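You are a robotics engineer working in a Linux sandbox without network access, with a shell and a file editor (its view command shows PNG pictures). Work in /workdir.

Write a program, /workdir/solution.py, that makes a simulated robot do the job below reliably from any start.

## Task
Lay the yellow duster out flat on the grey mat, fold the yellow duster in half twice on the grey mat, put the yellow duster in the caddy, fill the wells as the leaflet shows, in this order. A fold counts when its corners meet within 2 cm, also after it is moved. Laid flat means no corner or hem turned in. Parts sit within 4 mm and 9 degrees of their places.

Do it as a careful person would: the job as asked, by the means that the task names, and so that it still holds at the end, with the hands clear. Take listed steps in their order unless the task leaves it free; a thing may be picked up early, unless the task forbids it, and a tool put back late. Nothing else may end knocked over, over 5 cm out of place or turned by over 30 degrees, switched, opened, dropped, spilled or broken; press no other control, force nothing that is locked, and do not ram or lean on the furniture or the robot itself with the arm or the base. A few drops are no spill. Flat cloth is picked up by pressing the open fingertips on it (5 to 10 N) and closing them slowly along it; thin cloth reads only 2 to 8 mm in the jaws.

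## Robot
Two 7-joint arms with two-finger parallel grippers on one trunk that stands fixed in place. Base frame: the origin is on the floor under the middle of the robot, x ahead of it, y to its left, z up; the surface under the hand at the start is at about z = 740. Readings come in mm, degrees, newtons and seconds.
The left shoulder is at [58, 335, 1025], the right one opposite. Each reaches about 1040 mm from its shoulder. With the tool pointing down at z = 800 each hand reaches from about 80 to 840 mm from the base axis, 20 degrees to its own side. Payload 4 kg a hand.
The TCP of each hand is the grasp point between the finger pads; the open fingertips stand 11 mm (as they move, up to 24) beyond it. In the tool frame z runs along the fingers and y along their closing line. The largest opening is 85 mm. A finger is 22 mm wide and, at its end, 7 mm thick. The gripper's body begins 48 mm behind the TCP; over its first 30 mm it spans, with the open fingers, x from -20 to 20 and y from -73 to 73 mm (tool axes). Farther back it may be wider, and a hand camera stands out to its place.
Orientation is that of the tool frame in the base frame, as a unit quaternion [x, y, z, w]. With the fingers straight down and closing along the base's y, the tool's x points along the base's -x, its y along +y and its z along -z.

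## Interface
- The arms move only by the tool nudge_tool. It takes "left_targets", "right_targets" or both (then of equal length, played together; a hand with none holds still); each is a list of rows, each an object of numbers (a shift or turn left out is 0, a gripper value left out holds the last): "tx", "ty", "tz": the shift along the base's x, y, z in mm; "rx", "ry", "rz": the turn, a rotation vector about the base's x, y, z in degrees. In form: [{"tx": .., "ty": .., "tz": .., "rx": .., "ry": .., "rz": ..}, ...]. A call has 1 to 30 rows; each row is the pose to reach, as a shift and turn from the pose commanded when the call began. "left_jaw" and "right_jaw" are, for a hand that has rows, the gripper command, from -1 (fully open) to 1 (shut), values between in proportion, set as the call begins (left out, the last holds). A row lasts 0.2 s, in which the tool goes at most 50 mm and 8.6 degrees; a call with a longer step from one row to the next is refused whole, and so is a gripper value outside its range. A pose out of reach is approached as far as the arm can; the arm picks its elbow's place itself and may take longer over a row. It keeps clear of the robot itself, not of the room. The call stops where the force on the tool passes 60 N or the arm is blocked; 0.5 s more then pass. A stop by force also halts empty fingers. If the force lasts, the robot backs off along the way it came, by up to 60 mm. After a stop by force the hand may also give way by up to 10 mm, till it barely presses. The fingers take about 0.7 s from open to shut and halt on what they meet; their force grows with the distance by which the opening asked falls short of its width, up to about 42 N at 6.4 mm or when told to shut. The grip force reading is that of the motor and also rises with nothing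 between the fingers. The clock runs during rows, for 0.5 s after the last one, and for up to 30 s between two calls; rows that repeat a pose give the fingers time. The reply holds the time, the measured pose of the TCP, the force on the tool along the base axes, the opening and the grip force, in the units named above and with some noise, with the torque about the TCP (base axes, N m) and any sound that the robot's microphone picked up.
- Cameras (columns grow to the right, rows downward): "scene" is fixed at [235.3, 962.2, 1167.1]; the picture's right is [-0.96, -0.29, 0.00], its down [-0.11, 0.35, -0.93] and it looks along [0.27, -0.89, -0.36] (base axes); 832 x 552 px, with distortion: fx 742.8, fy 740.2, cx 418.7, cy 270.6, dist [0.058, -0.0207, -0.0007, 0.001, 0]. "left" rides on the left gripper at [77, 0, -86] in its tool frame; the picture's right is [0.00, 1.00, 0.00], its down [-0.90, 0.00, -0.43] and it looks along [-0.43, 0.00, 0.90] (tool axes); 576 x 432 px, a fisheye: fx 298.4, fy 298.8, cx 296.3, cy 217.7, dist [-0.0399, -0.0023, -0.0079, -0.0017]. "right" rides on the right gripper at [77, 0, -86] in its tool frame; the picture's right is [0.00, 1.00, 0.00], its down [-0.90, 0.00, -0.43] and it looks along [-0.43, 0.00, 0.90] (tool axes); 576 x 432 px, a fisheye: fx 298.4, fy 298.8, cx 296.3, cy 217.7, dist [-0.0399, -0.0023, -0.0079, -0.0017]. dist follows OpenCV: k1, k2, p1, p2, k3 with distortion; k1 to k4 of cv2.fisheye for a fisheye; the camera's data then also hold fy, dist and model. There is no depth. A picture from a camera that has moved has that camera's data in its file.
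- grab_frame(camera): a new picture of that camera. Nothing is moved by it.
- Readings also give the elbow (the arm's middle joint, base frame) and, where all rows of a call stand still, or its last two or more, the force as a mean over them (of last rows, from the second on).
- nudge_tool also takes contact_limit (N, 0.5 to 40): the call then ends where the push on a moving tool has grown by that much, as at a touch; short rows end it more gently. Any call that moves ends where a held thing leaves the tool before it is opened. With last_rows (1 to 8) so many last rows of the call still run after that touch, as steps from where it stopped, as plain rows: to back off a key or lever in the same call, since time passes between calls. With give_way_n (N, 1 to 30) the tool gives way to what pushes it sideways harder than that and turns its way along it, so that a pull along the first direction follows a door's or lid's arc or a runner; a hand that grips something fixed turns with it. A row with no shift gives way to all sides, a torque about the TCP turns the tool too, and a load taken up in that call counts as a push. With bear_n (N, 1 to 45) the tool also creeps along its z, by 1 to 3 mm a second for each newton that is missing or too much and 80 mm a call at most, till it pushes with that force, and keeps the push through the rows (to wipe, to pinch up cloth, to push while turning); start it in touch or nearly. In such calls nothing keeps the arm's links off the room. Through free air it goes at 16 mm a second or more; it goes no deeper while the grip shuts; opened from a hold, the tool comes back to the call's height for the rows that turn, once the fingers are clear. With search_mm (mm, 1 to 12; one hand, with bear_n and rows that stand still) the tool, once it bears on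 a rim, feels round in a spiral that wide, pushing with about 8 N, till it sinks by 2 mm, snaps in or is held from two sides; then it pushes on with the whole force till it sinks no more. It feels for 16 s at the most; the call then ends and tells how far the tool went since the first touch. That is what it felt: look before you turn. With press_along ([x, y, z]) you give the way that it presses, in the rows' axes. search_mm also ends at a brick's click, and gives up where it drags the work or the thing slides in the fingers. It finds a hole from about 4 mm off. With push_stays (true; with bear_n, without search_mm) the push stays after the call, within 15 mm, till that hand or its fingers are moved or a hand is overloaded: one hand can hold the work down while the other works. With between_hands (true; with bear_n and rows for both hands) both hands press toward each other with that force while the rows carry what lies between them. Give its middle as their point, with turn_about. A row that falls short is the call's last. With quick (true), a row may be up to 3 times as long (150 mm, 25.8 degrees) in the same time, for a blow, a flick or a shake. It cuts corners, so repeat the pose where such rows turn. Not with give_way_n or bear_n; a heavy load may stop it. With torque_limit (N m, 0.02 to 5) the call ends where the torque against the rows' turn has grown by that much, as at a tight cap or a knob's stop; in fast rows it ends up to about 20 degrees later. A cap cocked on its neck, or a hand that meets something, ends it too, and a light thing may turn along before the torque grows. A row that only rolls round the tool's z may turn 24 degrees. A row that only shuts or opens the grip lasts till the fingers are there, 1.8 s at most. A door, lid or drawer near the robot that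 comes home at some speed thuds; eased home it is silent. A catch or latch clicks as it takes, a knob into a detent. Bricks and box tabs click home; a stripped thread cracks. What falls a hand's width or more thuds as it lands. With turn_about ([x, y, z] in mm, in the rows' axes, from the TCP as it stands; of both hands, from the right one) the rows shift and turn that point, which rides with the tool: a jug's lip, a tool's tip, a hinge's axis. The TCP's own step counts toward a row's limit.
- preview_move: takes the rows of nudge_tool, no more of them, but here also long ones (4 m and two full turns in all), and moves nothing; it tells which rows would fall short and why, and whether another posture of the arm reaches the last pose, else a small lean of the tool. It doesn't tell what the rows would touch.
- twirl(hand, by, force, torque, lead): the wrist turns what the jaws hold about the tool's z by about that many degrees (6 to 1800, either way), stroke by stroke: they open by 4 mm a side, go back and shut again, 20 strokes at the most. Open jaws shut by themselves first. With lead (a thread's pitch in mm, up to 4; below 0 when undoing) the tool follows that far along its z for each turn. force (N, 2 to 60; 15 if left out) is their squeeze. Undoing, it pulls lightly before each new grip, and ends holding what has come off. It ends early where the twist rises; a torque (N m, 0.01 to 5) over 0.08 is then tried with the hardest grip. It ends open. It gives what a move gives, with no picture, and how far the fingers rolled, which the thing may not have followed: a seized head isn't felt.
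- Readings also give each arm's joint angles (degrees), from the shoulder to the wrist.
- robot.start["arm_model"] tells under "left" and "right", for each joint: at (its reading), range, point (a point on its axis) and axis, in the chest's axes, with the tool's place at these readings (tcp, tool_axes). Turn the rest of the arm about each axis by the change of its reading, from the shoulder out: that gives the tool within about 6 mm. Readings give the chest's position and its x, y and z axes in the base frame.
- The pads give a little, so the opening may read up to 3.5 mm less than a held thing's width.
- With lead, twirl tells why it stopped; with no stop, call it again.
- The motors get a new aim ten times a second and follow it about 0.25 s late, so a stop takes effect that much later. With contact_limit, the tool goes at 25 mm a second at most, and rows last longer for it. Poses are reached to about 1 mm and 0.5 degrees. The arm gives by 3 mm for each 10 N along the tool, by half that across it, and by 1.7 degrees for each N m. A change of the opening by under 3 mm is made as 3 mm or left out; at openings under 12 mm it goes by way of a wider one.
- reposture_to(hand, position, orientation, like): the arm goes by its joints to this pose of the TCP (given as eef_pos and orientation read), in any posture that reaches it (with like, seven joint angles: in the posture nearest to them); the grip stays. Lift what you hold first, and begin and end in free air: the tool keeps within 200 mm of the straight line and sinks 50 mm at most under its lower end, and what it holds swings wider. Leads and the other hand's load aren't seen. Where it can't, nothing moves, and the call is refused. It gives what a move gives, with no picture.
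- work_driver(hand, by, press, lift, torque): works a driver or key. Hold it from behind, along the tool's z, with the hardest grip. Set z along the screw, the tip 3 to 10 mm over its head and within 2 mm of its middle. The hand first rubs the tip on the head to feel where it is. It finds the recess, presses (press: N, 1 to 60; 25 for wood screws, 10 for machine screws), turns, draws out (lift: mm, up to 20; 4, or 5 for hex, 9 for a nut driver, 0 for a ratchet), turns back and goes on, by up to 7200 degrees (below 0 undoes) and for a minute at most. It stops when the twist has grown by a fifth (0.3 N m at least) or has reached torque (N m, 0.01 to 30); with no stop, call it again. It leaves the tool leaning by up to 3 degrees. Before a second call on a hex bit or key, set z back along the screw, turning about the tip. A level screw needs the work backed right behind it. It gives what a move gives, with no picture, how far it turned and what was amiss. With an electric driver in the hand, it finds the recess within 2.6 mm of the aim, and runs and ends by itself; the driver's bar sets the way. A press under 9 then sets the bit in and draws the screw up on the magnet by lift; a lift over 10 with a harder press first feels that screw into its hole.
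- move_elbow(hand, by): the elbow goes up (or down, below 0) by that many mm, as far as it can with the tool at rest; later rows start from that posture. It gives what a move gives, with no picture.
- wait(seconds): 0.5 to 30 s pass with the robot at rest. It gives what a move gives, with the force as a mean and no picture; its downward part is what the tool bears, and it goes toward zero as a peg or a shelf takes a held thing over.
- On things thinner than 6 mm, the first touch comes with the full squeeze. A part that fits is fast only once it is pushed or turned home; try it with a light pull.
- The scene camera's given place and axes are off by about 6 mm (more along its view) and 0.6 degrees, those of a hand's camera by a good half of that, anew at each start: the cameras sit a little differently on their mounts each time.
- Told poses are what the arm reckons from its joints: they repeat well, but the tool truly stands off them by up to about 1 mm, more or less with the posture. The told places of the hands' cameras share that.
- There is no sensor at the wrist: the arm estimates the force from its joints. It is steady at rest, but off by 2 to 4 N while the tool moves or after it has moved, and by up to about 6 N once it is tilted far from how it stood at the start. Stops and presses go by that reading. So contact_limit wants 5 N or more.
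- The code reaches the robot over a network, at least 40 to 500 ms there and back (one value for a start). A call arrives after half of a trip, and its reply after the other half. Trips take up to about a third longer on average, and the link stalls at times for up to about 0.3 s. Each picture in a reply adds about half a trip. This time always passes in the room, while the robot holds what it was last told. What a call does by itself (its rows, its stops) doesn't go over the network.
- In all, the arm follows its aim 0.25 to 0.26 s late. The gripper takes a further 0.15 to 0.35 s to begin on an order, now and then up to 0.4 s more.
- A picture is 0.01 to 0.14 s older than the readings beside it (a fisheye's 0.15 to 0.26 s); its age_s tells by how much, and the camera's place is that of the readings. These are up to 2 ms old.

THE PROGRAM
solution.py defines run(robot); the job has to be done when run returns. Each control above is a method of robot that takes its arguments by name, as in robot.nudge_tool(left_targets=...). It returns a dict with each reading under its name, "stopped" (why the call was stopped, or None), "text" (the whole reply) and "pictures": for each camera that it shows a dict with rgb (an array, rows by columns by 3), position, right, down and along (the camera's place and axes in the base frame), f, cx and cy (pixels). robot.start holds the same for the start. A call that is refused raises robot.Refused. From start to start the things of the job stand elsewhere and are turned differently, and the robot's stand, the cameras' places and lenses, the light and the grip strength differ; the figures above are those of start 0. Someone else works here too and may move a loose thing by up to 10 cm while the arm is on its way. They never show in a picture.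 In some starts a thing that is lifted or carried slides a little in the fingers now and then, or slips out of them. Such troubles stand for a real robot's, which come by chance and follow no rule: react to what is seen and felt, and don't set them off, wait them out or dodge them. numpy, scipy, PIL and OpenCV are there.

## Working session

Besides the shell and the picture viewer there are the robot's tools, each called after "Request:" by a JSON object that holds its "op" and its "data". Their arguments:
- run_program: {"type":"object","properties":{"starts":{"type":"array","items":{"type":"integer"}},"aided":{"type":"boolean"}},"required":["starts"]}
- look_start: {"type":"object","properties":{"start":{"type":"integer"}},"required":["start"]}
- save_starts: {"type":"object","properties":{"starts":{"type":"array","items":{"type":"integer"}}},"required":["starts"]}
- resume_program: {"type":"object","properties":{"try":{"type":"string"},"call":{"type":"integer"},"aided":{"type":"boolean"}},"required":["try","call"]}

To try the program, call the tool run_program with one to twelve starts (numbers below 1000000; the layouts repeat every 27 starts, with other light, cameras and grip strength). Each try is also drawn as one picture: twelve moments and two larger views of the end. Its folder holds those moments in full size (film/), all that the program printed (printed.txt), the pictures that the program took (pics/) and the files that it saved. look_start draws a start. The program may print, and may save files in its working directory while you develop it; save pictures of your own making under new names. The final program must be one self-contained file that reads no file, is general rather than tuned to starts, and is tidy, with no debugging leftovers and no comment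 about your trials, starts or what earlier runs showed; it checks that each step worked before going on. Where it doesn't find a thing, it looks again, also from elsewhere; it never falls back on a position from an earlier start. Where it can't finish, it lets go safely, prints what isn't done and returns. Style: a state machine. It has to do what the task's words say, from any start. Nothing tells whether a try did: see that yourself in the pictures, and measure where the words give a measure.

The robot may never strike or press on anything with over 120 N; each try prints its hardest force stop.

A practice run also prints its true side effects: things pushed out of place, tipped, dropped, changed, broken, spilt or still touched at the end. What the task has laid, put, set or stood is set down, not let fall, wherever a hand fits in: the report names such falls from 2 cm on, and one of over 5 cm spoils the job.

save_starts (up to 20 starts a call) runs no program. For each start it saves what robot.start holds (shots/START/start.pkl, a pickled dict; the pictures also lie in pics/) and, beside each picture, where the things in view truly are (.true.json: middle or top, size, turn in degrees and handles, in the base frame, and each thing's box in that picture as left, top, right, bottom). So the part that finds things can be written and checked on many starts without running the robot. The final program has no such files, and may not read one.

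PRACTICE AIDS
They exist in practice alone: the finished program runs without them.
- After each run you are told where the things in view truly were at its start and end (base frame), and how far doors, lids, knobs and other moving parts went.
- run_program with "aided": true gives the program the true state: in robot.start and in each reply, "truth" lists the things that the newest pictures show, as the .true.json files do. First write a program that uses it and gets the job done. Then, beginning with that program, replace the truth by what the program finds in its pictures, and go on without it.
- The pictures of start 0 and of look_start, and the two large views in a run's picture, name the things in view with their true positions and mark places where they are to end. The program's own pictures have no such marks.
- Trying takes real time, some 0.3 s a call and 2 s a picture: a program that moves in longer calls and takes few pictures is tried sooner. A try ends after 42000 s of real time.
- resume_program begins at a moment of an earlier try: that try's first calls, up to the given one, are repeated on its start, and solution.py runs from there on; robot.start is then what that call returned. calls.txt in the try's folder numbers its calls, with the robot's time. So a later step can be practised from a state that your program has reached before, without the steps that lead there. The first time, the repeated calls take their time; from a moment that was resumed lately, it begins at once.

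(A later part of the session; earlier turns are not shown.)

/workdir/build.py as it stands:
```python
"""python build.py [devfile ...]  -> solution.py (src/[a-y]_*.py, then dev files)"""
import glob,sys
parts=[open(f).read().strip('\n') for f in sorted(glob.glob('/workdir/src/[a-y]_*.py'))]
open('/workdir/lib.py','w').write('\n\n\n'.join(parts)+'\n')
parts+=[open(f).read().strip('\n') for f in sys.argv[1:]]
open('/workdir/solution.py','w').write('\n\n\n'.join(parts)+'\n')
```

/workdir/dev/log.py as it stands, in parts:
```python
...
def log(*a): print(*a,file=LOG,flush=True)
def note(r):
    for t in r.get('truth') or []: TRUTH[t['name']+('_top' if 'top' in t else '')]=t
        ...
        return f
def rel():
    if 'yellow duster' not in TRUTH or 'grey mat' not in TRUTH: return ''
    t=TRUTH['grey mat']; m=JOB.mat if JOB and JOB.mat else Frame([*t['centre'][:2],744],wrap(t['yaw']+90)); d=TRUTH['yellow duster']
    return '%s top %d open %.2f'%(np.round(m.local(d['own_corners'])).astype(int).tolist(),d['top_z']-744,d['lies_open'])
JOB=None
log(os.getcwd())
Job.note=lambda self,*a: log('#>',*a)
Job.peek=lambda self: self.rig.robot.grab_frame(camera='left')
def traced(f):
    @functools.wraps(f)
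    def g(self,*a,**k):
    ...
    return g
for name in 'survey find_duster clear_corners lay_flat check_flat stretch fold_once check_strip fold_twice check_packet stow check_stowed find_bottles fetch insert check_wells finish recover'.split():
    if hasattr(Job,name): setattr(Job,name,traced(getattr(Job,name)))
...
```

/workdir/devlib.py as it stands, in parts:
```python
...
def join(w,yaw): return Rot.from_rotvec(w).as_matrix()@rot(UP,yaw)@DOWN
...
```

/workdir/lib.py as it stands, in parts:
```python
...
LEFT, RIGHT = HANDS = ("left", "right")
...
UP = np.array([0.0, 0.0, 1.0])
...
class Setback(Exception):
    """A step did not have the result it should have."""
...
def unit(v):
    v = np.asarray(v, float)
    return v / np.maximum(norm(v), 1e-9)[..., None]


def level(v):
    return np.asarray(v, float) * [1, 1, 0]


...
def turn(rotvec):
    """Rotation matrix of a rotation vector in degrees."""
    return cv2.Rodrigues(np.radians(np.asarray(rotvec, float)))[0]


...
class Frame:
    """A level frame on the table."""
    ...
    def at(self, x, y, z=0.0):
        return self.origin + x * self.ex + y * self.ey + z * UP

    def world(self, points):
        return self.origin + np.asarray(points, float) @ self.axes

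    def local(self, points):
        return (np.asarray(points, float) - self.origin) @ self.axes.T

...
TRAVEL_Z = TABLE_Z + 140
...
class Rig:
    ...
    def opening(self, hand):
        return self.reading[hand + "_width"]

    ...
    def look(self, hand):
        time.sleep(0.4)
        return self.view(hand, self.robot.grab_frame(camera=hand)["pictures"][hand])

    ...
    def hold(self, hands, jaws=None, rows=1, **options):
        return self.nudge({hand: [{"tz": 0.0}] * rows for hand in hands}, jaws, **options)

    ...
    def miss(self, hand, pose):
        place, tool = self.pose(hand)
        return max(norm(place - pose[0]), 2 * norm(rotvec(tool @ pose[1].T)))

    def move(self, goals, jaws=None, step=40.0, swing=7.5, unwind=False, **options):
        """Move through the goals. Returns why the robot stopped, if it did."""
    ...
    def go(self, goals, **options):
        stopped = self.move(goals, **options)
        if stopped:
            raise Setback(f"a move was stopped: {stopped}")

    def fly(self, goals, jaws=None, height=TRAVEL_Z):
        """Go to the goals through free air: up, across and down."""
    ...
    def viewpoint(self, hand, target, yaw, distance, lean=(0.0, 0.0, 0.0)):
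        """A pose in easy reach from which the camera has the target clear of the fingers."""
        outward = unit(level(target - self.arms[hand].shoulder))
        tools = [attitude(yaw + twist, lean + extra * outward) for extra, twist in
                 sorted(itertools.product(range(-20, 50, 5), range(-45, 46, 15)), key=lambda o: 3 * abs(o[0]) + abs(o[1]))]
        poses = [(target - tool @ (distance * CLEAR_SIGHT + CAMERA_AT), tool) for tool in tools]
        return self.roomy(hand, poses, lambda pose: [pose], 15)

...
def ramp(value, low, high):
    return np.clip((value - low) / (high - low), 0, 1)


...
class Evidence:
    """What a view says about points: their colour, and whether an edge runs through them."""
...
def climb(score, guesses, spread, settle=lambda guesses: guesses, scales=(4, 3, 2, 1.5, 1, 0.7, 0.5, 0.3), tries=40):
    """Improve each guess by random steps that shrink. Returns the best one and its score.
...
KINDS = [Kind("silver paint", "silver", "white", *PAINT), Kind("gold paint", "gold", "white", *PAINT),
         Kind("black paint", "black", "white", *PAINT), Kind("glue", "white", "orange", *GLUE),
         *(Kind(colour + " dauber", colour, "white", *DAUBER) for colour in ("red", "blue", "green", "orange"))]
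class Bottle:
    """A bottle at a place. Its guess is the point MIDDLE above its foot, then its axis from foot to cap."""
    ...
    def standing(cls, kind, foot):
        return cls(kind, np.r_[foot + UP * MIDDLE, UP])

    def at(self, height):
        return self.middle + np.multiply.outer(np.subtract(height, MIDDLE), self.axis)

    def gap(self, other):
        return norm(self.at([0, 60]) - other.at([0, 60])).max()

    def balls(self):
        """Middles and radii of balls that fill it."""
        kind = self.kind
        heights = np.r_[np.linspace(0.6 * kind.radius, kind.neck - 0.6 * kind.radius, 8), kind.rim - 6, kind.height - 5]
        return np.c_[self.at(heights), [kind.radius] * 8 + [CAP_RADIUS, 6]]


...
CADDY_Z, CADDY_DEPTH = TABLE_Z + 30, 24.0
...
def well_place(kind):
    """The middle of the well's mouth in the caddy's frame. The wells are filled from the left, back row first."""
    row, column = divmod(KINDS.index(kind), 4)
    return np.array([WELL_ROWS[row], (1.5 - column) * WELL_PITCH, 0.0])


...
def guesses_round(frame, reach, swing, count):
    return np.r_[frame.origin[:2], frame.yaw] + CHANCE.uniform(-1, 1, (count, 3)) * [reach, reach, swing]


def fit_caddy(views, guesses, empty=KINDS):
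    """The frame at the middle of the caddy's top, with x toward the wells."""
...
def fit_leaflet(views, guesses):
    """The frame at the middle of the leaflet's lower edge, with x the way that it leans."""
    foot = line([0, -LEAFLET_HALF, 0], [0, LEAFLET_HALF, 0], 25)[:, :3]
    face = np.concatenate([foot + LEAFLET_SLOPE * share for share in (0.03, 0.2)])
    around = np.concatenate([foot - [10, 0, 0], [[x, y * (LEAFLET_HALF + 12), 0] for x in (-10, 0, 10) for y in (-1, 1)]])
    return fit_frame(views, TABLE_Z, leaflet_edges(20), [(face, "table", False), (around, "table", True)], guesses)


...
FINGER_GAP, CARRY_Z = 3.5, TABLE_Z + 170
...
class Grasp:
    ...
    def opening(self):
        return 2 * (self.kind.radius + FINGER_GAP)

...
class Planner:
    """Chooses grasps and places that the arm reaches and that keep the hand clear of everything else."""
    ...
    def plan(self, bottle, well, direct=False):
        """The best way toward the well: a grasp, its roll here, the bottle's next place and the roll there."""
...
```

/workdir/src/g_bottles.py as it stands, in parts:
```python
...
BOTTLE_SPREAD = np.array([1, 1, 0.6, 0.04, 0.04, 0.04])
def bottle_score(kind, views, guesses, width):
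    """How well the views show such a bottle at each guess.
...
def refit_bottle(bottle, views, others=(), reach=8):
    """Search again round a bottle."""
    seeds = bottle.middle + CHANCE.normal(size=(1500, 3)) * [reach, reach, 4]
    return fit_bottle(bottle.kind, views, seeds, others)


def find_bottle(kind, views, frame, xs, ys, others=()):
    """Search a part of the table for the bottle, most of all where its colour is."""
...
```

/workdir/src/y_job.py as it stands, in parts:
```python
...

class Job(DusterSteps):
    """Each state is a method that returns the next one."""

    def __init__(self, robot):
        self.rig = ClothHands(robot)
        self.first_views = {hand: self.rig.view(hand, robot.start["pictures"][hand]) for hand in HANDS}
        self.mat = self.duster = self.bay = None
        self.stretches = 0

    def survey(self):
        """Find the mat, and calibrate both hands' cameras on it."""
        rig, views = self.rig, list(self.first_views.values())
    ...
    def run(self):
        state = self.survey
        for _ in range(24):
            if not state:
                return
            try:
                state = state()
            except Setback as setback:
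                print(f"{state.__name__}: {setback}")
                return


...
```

```bash
cd /workdir; cat > src/j_fill.py <<'E'
# ---------------------------------------------------------------- filling the wells

SEEN = 0.2
SQUEEZE = 4.0
SINK = {"bear_n": 6, "press_along": [0, 0, -1]}


def carried(bottle, pose, new_pose):
    """The bottle in the hand after that has gone from one pose to another."""
    spin = new_pose[1] @ pose[1].T
    return Bottle(bottle.kind, np.r_[new_pose[0] + spin @ (bottle.middle - pose[0]), spin @ bottle.axis])


def raised(pose, by):
    return pose[0] + UP * by, pose[1]


class BottleSteps:
    """The states that bring the bottles into their wells. The left hand does all of it."""

    def see(self, target, yaw, distance, lean=(0.0, 0.0, 0.0)):
        self.rig.fly({LEFT: self.rig.viewpoint(LEFT, target, yaw, distance, lean)}, {LEFT: 85}, CARRY_Z)
        return Evidence(self.rig.look(LEFT))

    def see_caddy(self):
        """Find the caddy left of the mat, from more places if need be."""
        views, guess = [], self.caddy or Frame(self.mat.at(0, 320), self.mat.yaw)
        for yaw, distance in ((110, 330), (250, 330), (180, 420)):
            views.append(self.see(guess.origin, yaw, distance))
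            caddy, score = fit_caddy(views, guesses_round(guess, 140, 30, 4000), self.unfilled())
            if score > 0.27:
                self.caddy = caddy
                return views
        raise Setback("the caddy was not found")

    def see_wells(self):
        """Look at the wells from close above, to place the caddy exactly and to know which bottles sit in them."""
        for _ in range(2):
            view = self.see(self.caddy.at(100, 0), 90, 210)
            caddy, score = fit_caddy([view], guesses_round(self.caddy, 6, 3, 200), self.unfilled())
            self.note("wells", round(score, 2), self.caddy.local(caddy.at(100, 0)).round(1))
            if score > 0.27:
                self.caddy = caddy
                return view
            self.see_caddy()
        raise Setback("the wells were not found")

    def unfilled(self):
        return [kind for kind in KINDS if kind not in self.filled]

    def in_well(self, kind):
        return Bottle.standing(kind, self.caddy.world(well_place(kind) - UP * CADDY_DEPTH))

    def others(self, kind):
        return [self.in_well(other) if other in self.filled else self.bottles[other]
                for other in KINDS if other != kind and (other in self.filled or other in self.bottles)]

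    def find_bottles(self):
        """Find the bottles that are still out: left of the caddy, else anywhere round it and on the mat."""
        views, caddy = self.see_caddy(), self.caddy
        self.bottles = {}
        beside = [(-90, 205, 90, 15), (110, 205, 90, 15), (110, 205, 270, -15), (-90, 205, 270, -15)]
        around = [(-90, 400, 270, 0), (110, 400, 270, 0), (90, 0, 200, 0), (-90, 0, 130, 0), (-90, -250, 90, 0), (110, -250, 90, 0)]
        for spots, ys in ((beside, (90, 440)), (around, (-560, 620))):
            views += [self.see(caddy.at(x, y, -10), yaw, 300, lean * caddy.ey) for x, y, yaw, lean in spots]
            for kind in self.unfilled()[::-1]:
                if kind not in self.bottles:
                    bottle = find_bottle(kind, views, caddy, (-260, 340), ys, self.others(kind))
                    self.note(kind.name, round(bottle.score, 2), bottle.guess.round(2))
                    if bottle.score > SEEN:
                        self.bottles[kind] = bottle
            if len(self.bottles) == len(self.unfilled()):
                break
        self.leaflet = fit_leaflet(views, guesses_round(Frame(caddy.at(240, 0), caddy.yaw), 130, 25, 3000))[0]
        self.see_wells()
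        return self.fetch

    def fetch(self):
        """Look at the next bottle again from close by, and pick it up."""
        rig, kind = self.rig, self.unfilled()[0]
        if kind not in self.bottles:
            raise Setback(f"the {kind.name} was not found")
        bottle, well = self.bottles[kind], self.in_well(kind)
        planner = Planner(rig.arms[LEFT], self.mat, self.caddy, self.leaflet, self.others(kind))
        self.grasp, roll, self.goal, self.roll = planner.plan(bottle, well)
        self.note(self.grasp.kind.name, self.grasp.height, self.grasp.angle, self.grasp.sees_foot, roll, self.goal.guess.round(1), self.roll, round(planner.cost))
        place, tool = self.grasp.pose(bottle, roll)
        hover = np.r_[place[:2], TRAVEL_Z], tool
        aside = max([(hover[0] + UP * 20 + level(tool[:, 1]) * by, tool) for by in (-90, 90)], key=rig.arms[LEFT].slack)
        views = []
        for pose in (aside, hover):
            rig.fly({LEFT: pose}, {LEFT: 85})
            views.append(Evidence(rig.look(LEFT)))
        seen = refit_bottle(bottle, views, self.others(kind))
        self.note("seen", round(seen.score, 2), (seen.guess - bottle.guess).round(2))
        if seen.score < SEEN:
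            return self.find_bottles
        self.bottles[kind] = seen
        if seen.gap(bottle) > 8:
            return self.fetch
        self.pick(seen, self.grasp.pose(seen, roll))
        return self.insert if self.goal is well else self.set_aside

    def pick(self, bottle, pose):
        """Come down gently with the fingers on both sides of the bottle, grip it and lift it."""
        rig, width = self.rig, 2 * bottle.kind.radius
        way = unit(UP - pose[1][:, 1] * pose[1][2, 1])
        above = pose[0] + way * (bottle.balls()[:, 2].max() + 12 + 34 - pose[0][2]), pose[1]
        rig.hold([LEFT], {LEFT: self.grasp.opening})
        rig.go({LEFT: above}, step=20)
        rig.move({LEFT: pose}, step=4, contact_limit=8)
        if rig.miss(LEFT, pose) > 7:
            raise Setback(f"the hand met something on its way to the {bottle.kind.name}")
        rig.hold([LEFT], {LEFT: width - SQUEEZE}, rows=2)
        place, tool = rig.pose(LEFT)
        centred = np.r_[bottle.middle - tool[:, 1] * ((bottle.middle - place) @ tool[:, 1]), unit(bottle.axis - tool[:, 1] * (bottle.axis @ tool[:, 1]))]
        self.held = Bottle(bottle.kind, centred), (place, tool)
        self.check_hold()
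        rig.go({LEFT: [(place + way * 12, tool), (np.r_[place[:2], CARRY_Z], tool)]}, step=15)
        self.check_hold()

    def check_hold(self):
        kind = self.held[0].kind
        if not -SQUEEZE + 1 < self.rig.opening(LEFT) - 2 * kind.radius < 2:
            raise Setback(f"the hand does not hold the {kind.name}")

    def in_hand(self):
        return carried(*self.held, self.rig.pose(LEFT))

    def carry_over(self, foot_z):
        """Bring the bottle over its goal, and see how it lies in the fingers. Returns the pose that puts it at the goal."""
        rig, goal = self.rig, self.goal
        pose = self.grasp.pose(goal, self.roll)
        rig.fly({LEFT: raised(pose, foot_z - goal.at(0)[2])}, height=CARRY_Z)
        self.check_hold()
        view, bottle = Evidence(rig.look(LEFT)), self.in_hand()
        seen = fit_held(bottle, view, rig.pose(LEFT)[1])
        tool = rig.pose(LEFT)[1]
        self.note("held", round(seen.score, 2), round(bottle_score(bottle.kind, [view], bottle.guess[None], 0.15)[0], 2), ((seen.at(0) - bottle.at(0))).round(1), ((seen.axis - bottle.axis) * 57).round(1), "y", tool[:, 1].round(1))
        self.seen = seen, view
        tool = turn(np.degrees(np.cross(bottle.axis, goal.axis))) @ tool
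        return pose[0] + goal.at(0) - carried(*self.held, (pose[0], tool)).at(0), tool

    def let_go(self):
        rig = self.rig
        rig.hold([LEFT], {LEFT: self.grasp.opening}, rows=2)
        self.held = None
        place, tool = rig.pose(LEFT)
        rig.go({LEFT: [(place + UP * 40, tool), (np.r_[place[:2], TRAVEL_Z], tool)]}, step=15)

    def set_aside(self):
        """Put the bottle down on the mat, to take it with a better grasp."""
        rig, kind = self.rig, self.goal.kind
        pose = self.carry_over(self.goal.at(0)[2] + 30)
        rig.go({LEFT: raised(pose, 6)}, step=10)
        rig.hold([LEFT], rows=5, **SINK)
        self.bottles[kind] = self.goal
        self.let_go()
        return self.fetch

    def insert(self):
        """Lower the bottle into its well, feeling for it if it comes down on the rim."""
        rig, kind = self.rig, self.goal.kind
        pose = self.carry_over(CADDY_Z + 12)
        caddy, score = fit_caddy([self.seen[1]], guesses_round(self.caddy, 4, 2, 200), self.unfilled())
        self.note("well", round(score, 2), (caddy.world(well_place(kind)) - self.caddy.world(well_place(kind))).round(1))
        rig.go({LEFT: raised(pose, CADDY_DEPTH + 4)}, step=5)
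        rig.hold([LEFT], rows=12, **SINK)
        self.note("sunk", self.goal.at(0).round(1), (self.in_hand().at(0) - self.goal.at(0)).round(1))
        if self.in_hand().at(0)[2] > CADDY_Z - CADDY_DEPTH / 2:
            rig.hold([LEFT], rows=5, search_mm=7, **SINK)
            self.note("searched", (self.in_hand().at(0) - self.goal.at(0)).round(1), rig.reading["text"][:400])
        if self.in_hand().at(0)[2] > CADDY_Z - CADDY_DEPTH / 2:
            raise Setback(f"the {kind.name} did not go into its well")
        self.let_go()
        self.filled.append(kind)
        return self.check_wells

    def check_wells(self):
        view = self.see_wells()
        self.note([round(bottle_score(kind, [view], self.in_well(kind).guess[None], 1.0)[0], 2) for kind in self.filled])
        return self.fetch if self.unfilled() else None
E
cat >> src/g_bottles.py <<'E'


def fit_held(bottle, view, tool):
    """The bottle as the hand's camera sees it; it may have slid or turned between the pads."""
    def settle(guesses):
        return np.c_[guesses[:, :3], unit(guesses[:, 3:] - np.outer(guesses[:, 3:] @ tool[:, 1], tool[:, 1]))]

    def score(guesses, width):
        return bottle_score(bottle.kind, [view], guesses, width) * ramp(np.abs((guesses[:, :3] - bottle.middle) @ tool[:, 1]), 4, 1.5)

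    return Bottle(bottle.kind, *climb(score, np.tile(bottle.guess, (8, 1)), BOTTLE_SPREAD * 0.7, settle, (4, 4, 3, 2, 2, 1, 1, 0.5, 0.3), 80))
E
python - <<'E'
p='/workdir/src/y_job.py'; s=open(p).read()
s=s.replace('class Job(DusterSteps):','class Job(DusterSteps, BottleSteps):').replace('''        self.stretches = 0
''','''        self.stretches = 0
        self.caddy = self.leaflet = self.held = self.grasp = self.goal = self.roll = None
        self.bottles, self.filled = {}, []
''').replace('range(24)','range(90)')
open(p,'w').write(s)
p='/workdir/dev/log.py'; s=open(p).read()
s=s.replace('fetch insert','fetch set_aside insert')
s=s.replace('''def rel():
''','''BOT={}
def rel():
    if JOB and JOB.caddy:
        out=[]
        for k,t in TRUTH.items():
            if ('paint' in k or 'glue' in k or k=='caddy') and 'shirt' not in k:
                now=[*t['centre'],t['tilt'],t['yaw'] if k=='caddy' else 0]
                if k not in BOT or np.abs(np.subtract(now,BOT[k])).max()>1: BOT[k]=now; out.append('%s%s'%(k[:3],[int(x) for x in now]))
        if JOB.bottles or JOB.filled: return ' '.join(out)
''')
open(p,'w').write(s)
E
cat > dev/bot.py <<'E'
Job.find_duster=lambda self: self.find_bottles
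E
python build.py dev/log.py dev/bot.py; cat dev/_smoke.py dev/mock.py
```

```text
import sys; sys.path.insert(0,'/workdir/dev')
from sv import *; import lib,mock
def fake(self,views,frame,xs,ys,z=1.0):
    P=np.array(SHAPE,float); o=np.concatenate([np.linspace(a,b,400) for a,b in zip(P,np.roll(P,-1,0))]); o=np.c_[o[:,:2],np.full(len(o),z)]
    self.outline=self.edge=o; self.is_edge=np.ones(len(o),bool); self.frame=frame; self.area=cv2.contourArea(np.float32(o[:,:2]))
    c,s,a=cv2.minAreaRect(np.float32(o[:,:2])); self.centre=np.array([*c,z]); self.yaw=wrap(4*a)/4; self.size=np.ptp(o@toward(self.yaw)),np.ptp(o@toward(self.yaw+90))
lib.Patch.__init__=fake
box=lambda x0,x1,y0,y1:[[x1,y0],[x1,y1],[x0,y1],[x0,y0]]
for f in surveys():
    T=pickle.load(open(f,'rb'))['truth']; s=int(f.split('start')[1].split('/')[0])%27
    m=mock.Mock(lib,s); j=Job(m); j.mat=tframe(T); out=[]; j.bay=Frame(tframe(T,'caddy',746).at(-49,0),tframe(T,'caddy').yaw)
    for h in HANDS: j.rig.repose(h,(j.mat.at(-80, SIGN[h] * 290, 240), j.mat.tool(180 - SIGN[h] * 50)))
    C=j.mat.local(T['yellow duster']['own_corners']); e=unit(C[1]-C[2]); n=np.cross(e,UP); C[0]=C[1]+n*300; C[3]=C[2]+n*300
    for name,SHAPE in (('find_duster',C),('lay_flat',C),('check_flat',box(-148,150,-150,150)),('stretch',box(-148,150,-100,170)),('stretch',box(-148,150,-168,130)),('fold_once',box(-148,150,-150,150)),('check_strip',box(-150,0,-150,150)),('fold_twice',box(-150,0,-150,150)),('check_packet',box(-150,0,-60,90)),('stow',box(-150,0,-60,90)),('check_stowed',C)):
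        m.minslack=99
        try: getattr(j,name)()
        except Setback as e: out.append(f'{name}!{e}')
        if m.minslack<0: out.append(f'{name}:{m.minslack:.0f} {m.worst}')
    if out: print(s,*out)
"""kinematic stand-in for smoke tests"""
import copy,pickle,numpy as np,time
from scipy.spatial.transform import Rotation as Rot
time.sleep=lambda s:None
class Mock:
    class Refused(Exception): pass
    def __init__(s,lib,n=0):
        s.start=pickle.load(open(f'/workdir/shots/{n}/start.pkl','rb')); s.r={k:copy.deepcopy(v) for k,v in s.start.items() if k!='pictures'}; s.lib=lib; s.arms={h:lib.Arm(s.start,h) for h in ('left','right')}; s.minslack=99; s.r['stopped']=None; s.n=0
    def put(s,h,p,R):
        s.r[h+'_eef_pos']=list(p); s.r[h+'_orientation']=list(Rot.from_matrix(R).as_quat()); s.r[h+'_joint angles']=list(s.arms[h].joints((p,R))); sl=s.arms[h].slack((p,R)); s.worst=(h,np.round(p).tolist(),np.round(s.r[h+"_joint angles"]).tolist()) if sl<s.minslack else s.worst; s.minslack=min(s.minslack,sl)
    def nudge_tool(s,**k):
        s.n+=1
        assert len({len(k[h+'_targets']) for h in ('left','right') if h+'_targets' in k})==1
        for h in ('left','right'):
            if h+'_targets' not in k: assert h+'_jaw' not in k; continue
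            p0=np.array(s.r[h+'_eef_pos']); R0=Rot.from_quat(s.r[h+'_orientation']).as_matrix(); last=np.zeros(3); lr=Rot.identity()
            assert 1<=len(k[h+'_targets'])<=30
            for row in k[h+'_targets']:
                t=np.array([row.get(a,0) for a in ('tx','ty','tz')]); r=Rot.from_rotvec([row.get(a,0) for a in ('rx','ry','rz')],degrees=True)
                assert np.linalg.norm(t-last)<=50.01 and np.degrees((r*lr.inv()).magnitude())<=8.61,(t,last,np.degrees((r*lr.inv()).magnitude()))
                last,lr=t,r; s.put(h,p0+t,r.as_matrix()@R0)
            s.r[h+'_wrist_force']=[0,0,k.get('bear_n',0)]
            if h+'_jaw' in k: s.r[h+'_width']=max(2.0,(1-k[h+'_jaw'])*42.5); s.r[h+'_grip_force']=30
        return dict(s.r)
    def reposture_to(s,hand,position,orientation,like=None): s.put(hand,np.array(position),Rot.from_quat(orientation).as_matrix()); return dict(s.r)
    def preview_move(s,**k): return dict(s.r)
    def grab_frame(s,camera): return {'pictures':s.start['pictures']}
```

Request:
{"op": "run_program", "data": {"starts": [297,298,299,305], "aided": true}}

```text
start 297: the program ran to its end; ended at 305 s after 122 calls; force stops 0; side effects: sk dauber1 is still touched; picture: runs/086_start297/film.png
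truly, at the start (base frame, mm): yellow duster middle [739.0, -464.0, 741.0], its own corners [[927.0, -582.0, 741.0], [858.0, -287.0, 742.0], [562.0, -350.0, 744.0], [630.0, -644.0, 738.0]], 100% lying open; grey mat top [545.0, -169.0, 744.0], turned -91.0 degrees; caddy top [466.0, 158.0, 746.0], turned -89.0 degrees; caddy middle [515.0, 159.0, 755.0], turned -89.0 degrees; silver paint bottle middle [384.0, 324.0, 783.0], turned 54.0 degrees; gold paint bottle middle [563.0, 388.0, 783.0], turned -92.0 degrees; black paint bottle middle [565.0, 322.0, 783.0], turned 179.0 degrees; white glue bottle middle [426.0, 380.0, 792.0], turned -155.0 degrees; red paint dauber middle [505.0, 299.0, 776.0], turned -138.0 degrees; blue paint dauber middle [513.0, 457.0, 751.0], turned 176.0 degrees; green paint dauber middle [411.0, 445.0, 770.0], turned -172.0 degrees; orange paint dauber middle [483.0, 378.0, 776.0], turned -108.0 degrees; bottle board middle [523.0, 361.0, 743.0], turned -93.0 degrees; grey mat middle [545.0, -169.0, 742.0], turned -91.0 degrees; caddy leaflet middle [871.0, 126.0, 873.0], turned -99.0 degrees
truly, at the end (base frame, mm): yellow duster middle [739.0, -464.0, 741.0], its own corners [[927.0, -582.0, 741.0], [858.0, -287.0, 742.0], [562.0, -350.0, 744.0], [630.0, -644.0, 738.0]], 100% lying open; grey mat top [545.0, -169.0, 744.0], turned -91.0 degrees; caddy top [467.0, 160.0, 746.0], turned -90.0 degrees; caddy middle [516.0, 160.0, 755.0], turned -90.0 degrees; silver paint bottle middle [644.0, 232.0, 783.0], turned 82.0 degrees; gold paint bottle middle [645.0, 184.0, 783.0], turned -42.0 degrees; black paint bottle middle [644.0, 138.0, 783.0], turned -92.0 degrees; white glue bottle middle [646.0, 88.0, 792.0], turned -59.0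 degrees; red paint dauber middle [593.0, 233.0, 776.0], turned -135.0 degrees; blue paint dauber middle [512.0, 457.0, 893.0], turned 176.0 degrees; green paint dauber middle [411.0, 445.0, 770.0], turned -172.0 degrees; orange paint dauber middle [482.0, 378.0, 776.0], turned -108.0 degrees; bottle board middle [523.0, 361.0, 743.0], turned -93.0 degrees; grey mat middle [545.0, -169.0, 742.0], turned -91.0 degrees; red painting t-shirt middle [769.0, 737.0, 772.0], its own corners (two of the hem, then the upper outer ends) [[764.0, 816.0, 741.0], [773.0, 744.0, 741.0], [671.0, 688.0, 741.0], [846.0, 792.0, 741.0]], the middle of its top edge [747.0, 654.0, 745.0], 21% lying open
insert: nudge_tool was refused: row 4 steps farther than a row can; nothing moved

start 298: the program ran to its end; ended at 824 s after 405 calls; force stops 0; side effects: none; picture: runs/086_start298/film.png
truly, at the start (base frame, mm): yellow duster middle [610.0, -315.0, 741.0], its own corners [[811.0, -407.0, 741.0], [704.0, -124.0, 742.0], [419.0, -227.0, 741.0], [527.0, -496.0, 724.0]], 100% lying open; grey mat top [445.0, -8.0, 744.0], turned -94.0 degrees; caddy top [381.0, 320.0, 746.0], turned -90.0 degrees; caddy middle [430.0, 320.0, 755.0], turned -90.0 degrees; silver paint bottle middle [367.0, 637.0, 755.0], turned 178.0 degrees; gold paint bottle middle [548.0, 549.0, 783.0], turned -95.0 degrees; black paint bottle middle [460.0, 585.0, 783.0], turned 9.0 degrees; white glue bottle middle [543.0, 485.0, 792.0], turned -95.0 degrees; red paint dauber middle [366.0, 445.0, 766.0], turned -9.0 degrees; blue paint dauber middle [396.0, 503.0, 776.0], turned 39.0 degrees; green paint dauber middle [268.0, 599.0, 751.0], turned 86.0 degrees; orange paint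 dauber middle [386.0, 561.0, 776.0], turned -119.0 degrees; bottle board middle [441.0, 526.0, 743.0], turned -95.0 degrees; caddy leaflet middle [762.0, 304.0, 873.0], turned -89.0 degrees; grey mat middle [445.0, -8.0, 742.0], turned -94.0 degrees
truly, at the end (base frame, mm): yellow duster middle [610.0, -315.0, 741.0], its own corners [[811.0, -407.0, 741.0], [704.0, -124.0, 742.0], [419.0, -227.0, 741.0], [527.0, -496.0, 724.0]], 100% lying open; grey mat top [445.0, -8.0, 744.0], turned -94.0 degrees; caddy top [386.0, 318.0, 746.0], turned -92.0 degrees; caddy middle [435.0, 316.0, 755.0], turned -92.0 degrees; silver paint bottle middle [566.0, 383.0, 783.0], turned -175.0 degrees; gold paint bottle middle [563.0, 336.0, 783.0], turned -36.0 degrees; black paint bottle middle [561.0, 289.0, 783.0], turned 112.0 degrees; white glue bottle middle [562.0, 241.0, 792.0], turned 7.0 degrees; red paint dauber middle [514.0, 386.0, 776.0], turned 9.0 degrees; blue paint dauber middle [513.0, 339.0, 776.0], turned 21.0 degrees; green paint dauber middle [268.0, 599.0, 751.0], turned 86.0 degrees; orange paint dauber middle [386.0, 561.0, 776.0], turned -119.0 degrees; bottle board middle [441.0, 526.0, 743.0], turned -95.0 degrees; grey mat middle [445.0, -8.0, 742.0], turned -94.0 degrees

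start 299: the program ran to its end; ended at 869 s after 437 calls; force stops 0; side effects: none; picture: runs/086_start299/film.png
truly, at the start (base frame, mm): yellow duster middle [649.0, -412.0, 741.0], its own corners [[855.0, -491.0, 741.0], [731.0, -215.0, 745.0], [452.0, -335.0, 741.0], [577.0, -594.0, 723.0]], 100% lying open; grey mat top [545.0, -109.0, 744.0], turned -89.0 degrees; caddy top [459.0, 208.0, 746.0], turned -90.0 degrees; caddy middle [508.0, 209.0, 755.0], turned -90.0 degrees; silver paint bottle middle [593.0, 531.0, 755.0], turned -2.0 degrees; gold paint bottle middle [659.0, 533.0, 755.0], turned -1.0 degrees; black paint bottle middle [522.0, 455.0, 783.0], turned 90.0 degrees; white glue bottle middle [668.0, 364.0, 792.0], turned -117.0 degrees; red paint dauber middle [717.0, 472.0, 751.0], turned -79.0 degrees; blue paint dauber middle [469.0, 439.0, 776.0], turned 22.0 degrees; green paint dauber middle [434.0, 388.0, 776.0], turned -89.0 degrees; orange paint dauber middle [363.0, 394.0, 751.0], turned -85.0 degrees; grey mat middle [545.0, -109.0, 742.0], turned -89.0 degrees; bottle board middle [538.0, 422.0, 743.0], turned -89.0 degrees; caddy leaflet middle [854.0, 225.0, 873.0], turned -89.0 degrees
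truly, at the end (base frame, mm): yellow duster middle [649.0, -412.0, 741.0], its own corners [[855.0, -491.0, 741.0], [731.0, -215.0, 745.0], [452.0, -335.0, 741.0], [577.0, -594.0, 723.0]], 100% lying open; grey mat top [545.0, -109.0, 744.0], turned -89.0 degrees; caddy top [459.0, 208.0, 746.0], turned -90.0 degrees; caddy middle [508.0, 209.0, 755.0], turned -90.0 degrees; silver paint bottle middle [637.0, 282.0, 783.0], turned 49.0 degrees; gold paint bottle middle [637.0, 234.0, 783.0], turned 81.0 degrees; black paint bottle middle [635.0, 186.0, 783.0], turned -179.0 degrees; white glue bottle middle [636.0, 138.0, 792.0], turned -26.0 degrees; red paint dauber middle [584.0, 281.0, 776.0], turned -156.0 degrees; blue paint dauber middle [584.0, 234.0, 776.0], turned 52.0 degrees; green paint dauber middle [585.0, 185.0, 776.0], turned -120.0 degrees; orange paint dauber middle [585.0, 138.0, 776.0], turned 141.0 degrees; caddy leaflet middle [854.0, 225.0, 873.0], turned -89.0 degrees; bottle board middle [538.0, 422.0, 743.0], turned -89.0 degrees; grey mat middle [545.0, -109.0, 742.0], turned -89.0 degrees

start 305: the program ran to its end; ended at 300 s after 111 calls; force stops 0; side effects: sk dauber0 is still touched; picture: runs/086_start305/film.png
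truly, at the start (base frame, mm): yellow duster middle [806.0, -322.0, 741.0], its own corners [[1006.0, -414.0, 741.0], [899.0, -131.0, 742.0], [618.0, -244.0, 741.0], [726.0, -499.0, 765.0]], 100% lying open; grey mat top [632.0, -6.0, 744.0], turned -91.0 degrees; caddy top [561.0, 310.0, 746.0], turned -87.0 degrees; caddy middle [610.0, 313.0, 755.0], turned -87.0 degrees; silver paint bottle middle [665.0, 536.0, 783.0], turned -173.0 degrees; gold paint bottle middle [767.0, 495.0, 783.0], turned -158.0 degrees; black paint bottle middle [643.0, 586.0, 783.0], turned 135.0 degrees; white glue bottle middle [618.0, 492.0, 792.0], turned -92.0 degrees; red paint dauber middle [442.0, 541.0, 751.0], turned 89.0 degrees; blue paint dauber middle [574.0, 434.0, 751.0], turned -114.0 degrees; green paint dauber middle [720.0, 442.0, 766.0], turned -137.0 degrees; orange paint dauber middle [553.0, 528.0, 776.0], turned -152.0 degrees; grey mat middle [632.0, -6.0, 742.0], turned -91.0 degrees; bottle board middle [624.0, 524.0, 743.0], turned -87.0 degrees
truly, at the end (base frame, mm): yellow duster middle [806.0, -322.0, 741.0], its own corners [[1006.0, -414.0, 741.0], [899.0, -131.0, 742.0], [618.0, -244.0, 741.0], [726.0, -499.0, 765.0]], 100% lying open; grey mat top [632.0, -6.0, 744.0], turned -91.0 degrees; caddy top [560.0, 305.0, 746.0], turned -88.0 degrees; caddy middle [609.0, 306.0, 755.0], turned -88.0 degrees; silver paint bottle middle [735.0, 384.0, 783.0], turned 53.0 degrees; gold paint bottle middle [737.0, 335.0, 783.0], turned -124.0 degrees; black paint bottle middle [738.0, 286.0, 783.0], turned -145.0 degrees; white glue bottle middle [740.0, 239.0, 792.0], turned 11.0 degrees; red paint dauber middle [442.0, 541.0, 887.0], turned 88.0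 degrees; blue paint dauber middle [574.0, 434.0, 751.0], turned -114.0 degrees; green paint dauber middle [721.0, 440.0, 764.0], turned -133.0 degrees; orange paint dauber middle [553.0, 528.0, 776.0], turned -152.0 degrees; bottle board middle [624.0, 524.0, 743.0], turned -87.0 degrees; grey mat middle [632.0, -6.0, 742.0], turned -91.0 degrees
insert: nudge_tool was refused: row 2 steps farther than a row can; nothing moved
```

```bash
cd /workdir; sed 's/ q\[[^]]*\]//' runs/086_start299/log.txt | grep -v '^[0-9]* nudge' | cut -c1-330 | head -150
```

```text
/workdir/runs/086_start299
## survey 0 [[303, -387, -3], [184, -109, 1], [-97, -224, -3], [24, -485, -21]] top 2 open 1.00
1 repos t7 l p[556, 214, 976] F[1, 0, 1] w85.0 g0  
2 repos t18 r p[569, -121, 1025] F[-2, -2, -1] w85.0 g0  
3 look right [[305, -381, -3], [181, -105, 1], [-98, -225, -3], [27, -484, -21]] top 2 open 1.00
5 look right [[305, -381, -3], [181, -105, 1], [-98, -225, -3], [27, -484, -21]] top 2 open 1.00
8 look left [[305, -381, -3], [181, -105, 1], [-98, -225, -3], [27, -484, -21]] top 2 open 1.00
10 look left [[305, -381, -3], [181, -105, 1], [-98, -225, -3], [27, -484, -21]] top 2 open 1.00
## find_bottles 11 [[300, -388, -3], [182, -109, 1], [-99, -223, -3], [20, -485, -21]] top 2 open 1.00
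13 look left [[300, -388, -3], [182, -109, 1], [-99, -223, -3], [20, -485, -21]] top 2 open 1.00
15 look left [[300, -388, -3], [182, -109, 1], [-99, -223, -3], [20, -485, -21]] top 2 open 1.00
17 look left [[300, -388, -3], [182, -109, 1], [-99, -223, -3], [20, -485, -21]] top 2 open 1.00
19 look left [[300, -388, -3], [182, -109, 1], [-99, -223, -3], [20, -485, -21]] top 2 open 1.00
21 look left [[300, -388, -3], [182, -109, 1], [-99, -223, -3], [20, -485, -21]] top 2 open 1.00
#> orange dauber 0.39 [ 3.6506e+02  3.9404e+02  7.5100e+02 -1.0000e+00 -8.0000e-02  0.0000e+00]
#> green dauber 0.48 [435.09 387.31 774.     0.     0.     1.  ]
#> blue dauber 0.45 [470.02 439.56 774.     0.     0.     1.  ]
#> red dauber 0.41 [7.1642e+02 4.7284e+02 7.5192e+02 9.8000e-01 2.0000e-01 0.0000e+00]
#> glue 0.43 [669.01 365.89 774.     0.     0.     1.  ]
#> black paint 0.49 [522.77 455.99 773.99   0.     0.     1.  ]
#> gold paint 0.42 [660.13 525.65 755.64  -0.     1.     0.  ]
#> silver paint 0.36 [593.79 522.8  755.28   0.     1.     0.  ]
23 look left 
#> wells 0.45 [99.6  0.2  0. ]
## fetch 23 
#> silver paint 40 40 True 0 [637.  281.5 774.    0.    0.    1. ] 60 9
25 look left 
27 look left 
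#> seen 0.22 [ 0.22  5.03  0.34 -0.06 -2.    0.  ]
## fetch 27 
#> silver paint 36 75 False 0 [434.3 -22.4 772.    0.    0.    1. ] 0 14
29 look left 
31 look left 
#> seen 0.35 [-1.19 -5.55  0.74  0.07  2.    0.  ]
## fetch 31 
#> silver paint 40 40 True 0 [637.  281.5 774.    0.    0.    1. ] 60 9
33 look left 
35 look left 
#> seen 0.21 [ 2.46 18.44  1.64 -0.15 -1.99  0.  ]
## fetch 35 
#> silver paint 40 60 False 0 [637.  281.5 774.    0.    0.    1. ] 45 11
37 look left 
39 look left 
#> seen 0.37 [ -2.12 -18.4   -1.52   0.15   1.99   0.  ]
## fetch 39 
#> silver paint 40 40 True 0 [637.  281.5 774.    0.    0.    1. ] 60 8
41 look left 
43 look left 
#> seen 0.22 [ 0.42  7.26 -0.41 -0.03 -2.    0.  ]
## fetch 43 
#> silver paint 36 75 False 0 [434.3 -22.4 772.    0.    0.    1. ] 0 14
45 look left 
47 look left 
#> seen 0.37 [-0.36 -6.53 -0.87  0.03  2.    0.  ]
## fetch 47 
#> silver paint 40 40 True 0 [637.  281.5 774.    0.    0.    1. ] 60 9
49 look left 
51 look left 
#> seen 0.23 [-0.12 -1.74  3.22 -0.01 -2.    0.  ]
## fetch 51 
#> silver paint 36 75 False 0 [434.3 -22.4 772.    0.    0.    1. ] 0 14
53 look left 
55 look left 
#> seen 0.37 [-0.13  0.84 -1.69  0.01  2.    0.  ]
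## fetch 55 
#> silver paint 40 40 True 0 [637.  281.5 774.    0.    0.    1. ] 60 9
57 look left 
59 look left 
#> seen 0.22 [ 0.08 -1.23  3.98 -0.01 -2.    0.  ]
## fetch 59 
#> silver paint 32 75 False 0 [434.3 -22.4 772.    0.    0.    1. ] 0 14
61 look left 
63 look left 
#> seen 0.37 [-0.08  1.9  -4.63  0.    2.    0.  ]
## fetch 63 
#> silver paint 40 40 True 0 [637.  281.5 774.    0.    0.    1. ] 60 8
65 look left 
67 look left 
#> seen 0.21 [ 0.21  7.54  2.41 -0.05 -2.    0.  ]
## fetch 67 
#> silver paint 36 75 False 0 [434.3 -22.4 772.    0.    0.    1. ] 0 14
69 look left 
71 look left 
#> seen 0.36 [-0.05 -7.49 -2.8   0.05  2.    0.  ]
## fetch 71 
#> silver paint 40 40 True 0 [637.  281.5 774.    0.    0.    1. ] 60 9
73 look left 
75 look left 
#> seen 0.22 [ 0.17 -2.05  1.68 -0.03 -2.    0.  ]
## fetch 75 
#> silver paint 36 75 False 0 [434.3 -22.4 772.    0.    0.    1. ] 0 14
77 look left 
79 look left 
#> seen 0.38 [ 0.07  2.04 -1.73  0.03  2.    0.  ]
## fetch 79 
#> silver paint 40 40 True 0 [637.  281.5 774.    0.    0.    1. ] 60 9
81 look left 
83 look left 
#> seen 0.22 [ 0.22  5.5   1.35 -0.08 -2.    0.  ]
## fetch 83 
#> silver paint 36 75 False 0 [434.3 -22.4 772.    0.    0.    1. ] 0 14
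85 look left 
87 look left 
#> seen 0.36 [-0.73 -5.68 -0.9   0.08  2.    0.  ]
## fetch 87 
#> silver paint 40 40 True 0 [637.  281.5 774.    0.    0.    1. ] 60 8
89 look left 
91 look left 
#> seen 0.23 [ 1.15  5.53 -0.64 -0.07 -2.    0.  ]
## fetch 91 
#> silver paint 36 75 False 0 [434.3 -22.4 772.    0.    0.    1. ] 0 14
93 look left 
95 look left 
#> seen 0.38 [-0.87 -5.32 -0.11  0.08  2.    0.  ]
## fetch 95 
#> silver paint 40 40 True 0 [637.  281.5 774.    0.    0.    1. ] 60 9
97 look left 
99 look left 
#> seen 0.22 [ 0.17  5.43  0.86 -0.03 -2.    0.  ]
## fetch 99 
#> silver paint 36 75 False 0 [434.3 -22.4 772.    0.    0.    1. ] 0 14
101 look left 
103 look left 
#> seen 0.36 [-0.26 -5.07 -1.19  0.03  2.    0.  ]
## fetch 103 
#> silver paint 40 40 True 0 [637.  281.5 774.    0.    0.    1. ] 60 9
105 look left 
107 look left 
#> seen 0.22 [ 0.65  4.57  0.04 -0.06 -2.    0.  ]
## fetch 107 
#> silver paint 36 75 False 0 [434.3 -22.4 772.    0.    0.    1. ] 0 14
109 look left 
111 look left 
#> seen 0.38 [-0.42 -4.58  0.17  0.05  2.    0.  ]
## fetch 111 
#> silver paint 40 40 True 0 [637.  281.5 774.    0.    0.    1. ] 60 9
113 look left 
115 look left 
#> seen 0.22 [-0.29 -1.8   4.17 -0.   -2.    0.  ]
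## fetch 115 
#> silver paint 36 75 False 0 [434.3 -22.4 772.    0.    0.    1. ] 0 14
117 look left 
119 look left 
#> seen 0.37 [-0.04  1.75 -4.21  0.01  2.    0.  ]
## fetch 119 
#> silver paint 40 40 True 0 [637.  281.5 774.    0.    0.    1. ] 60 9
121 look left 
123 look left 
#> seen 0.23 [ 0.81  5.05  0.2  -0.03 -2.    0.  ]
## fetch 123 
```

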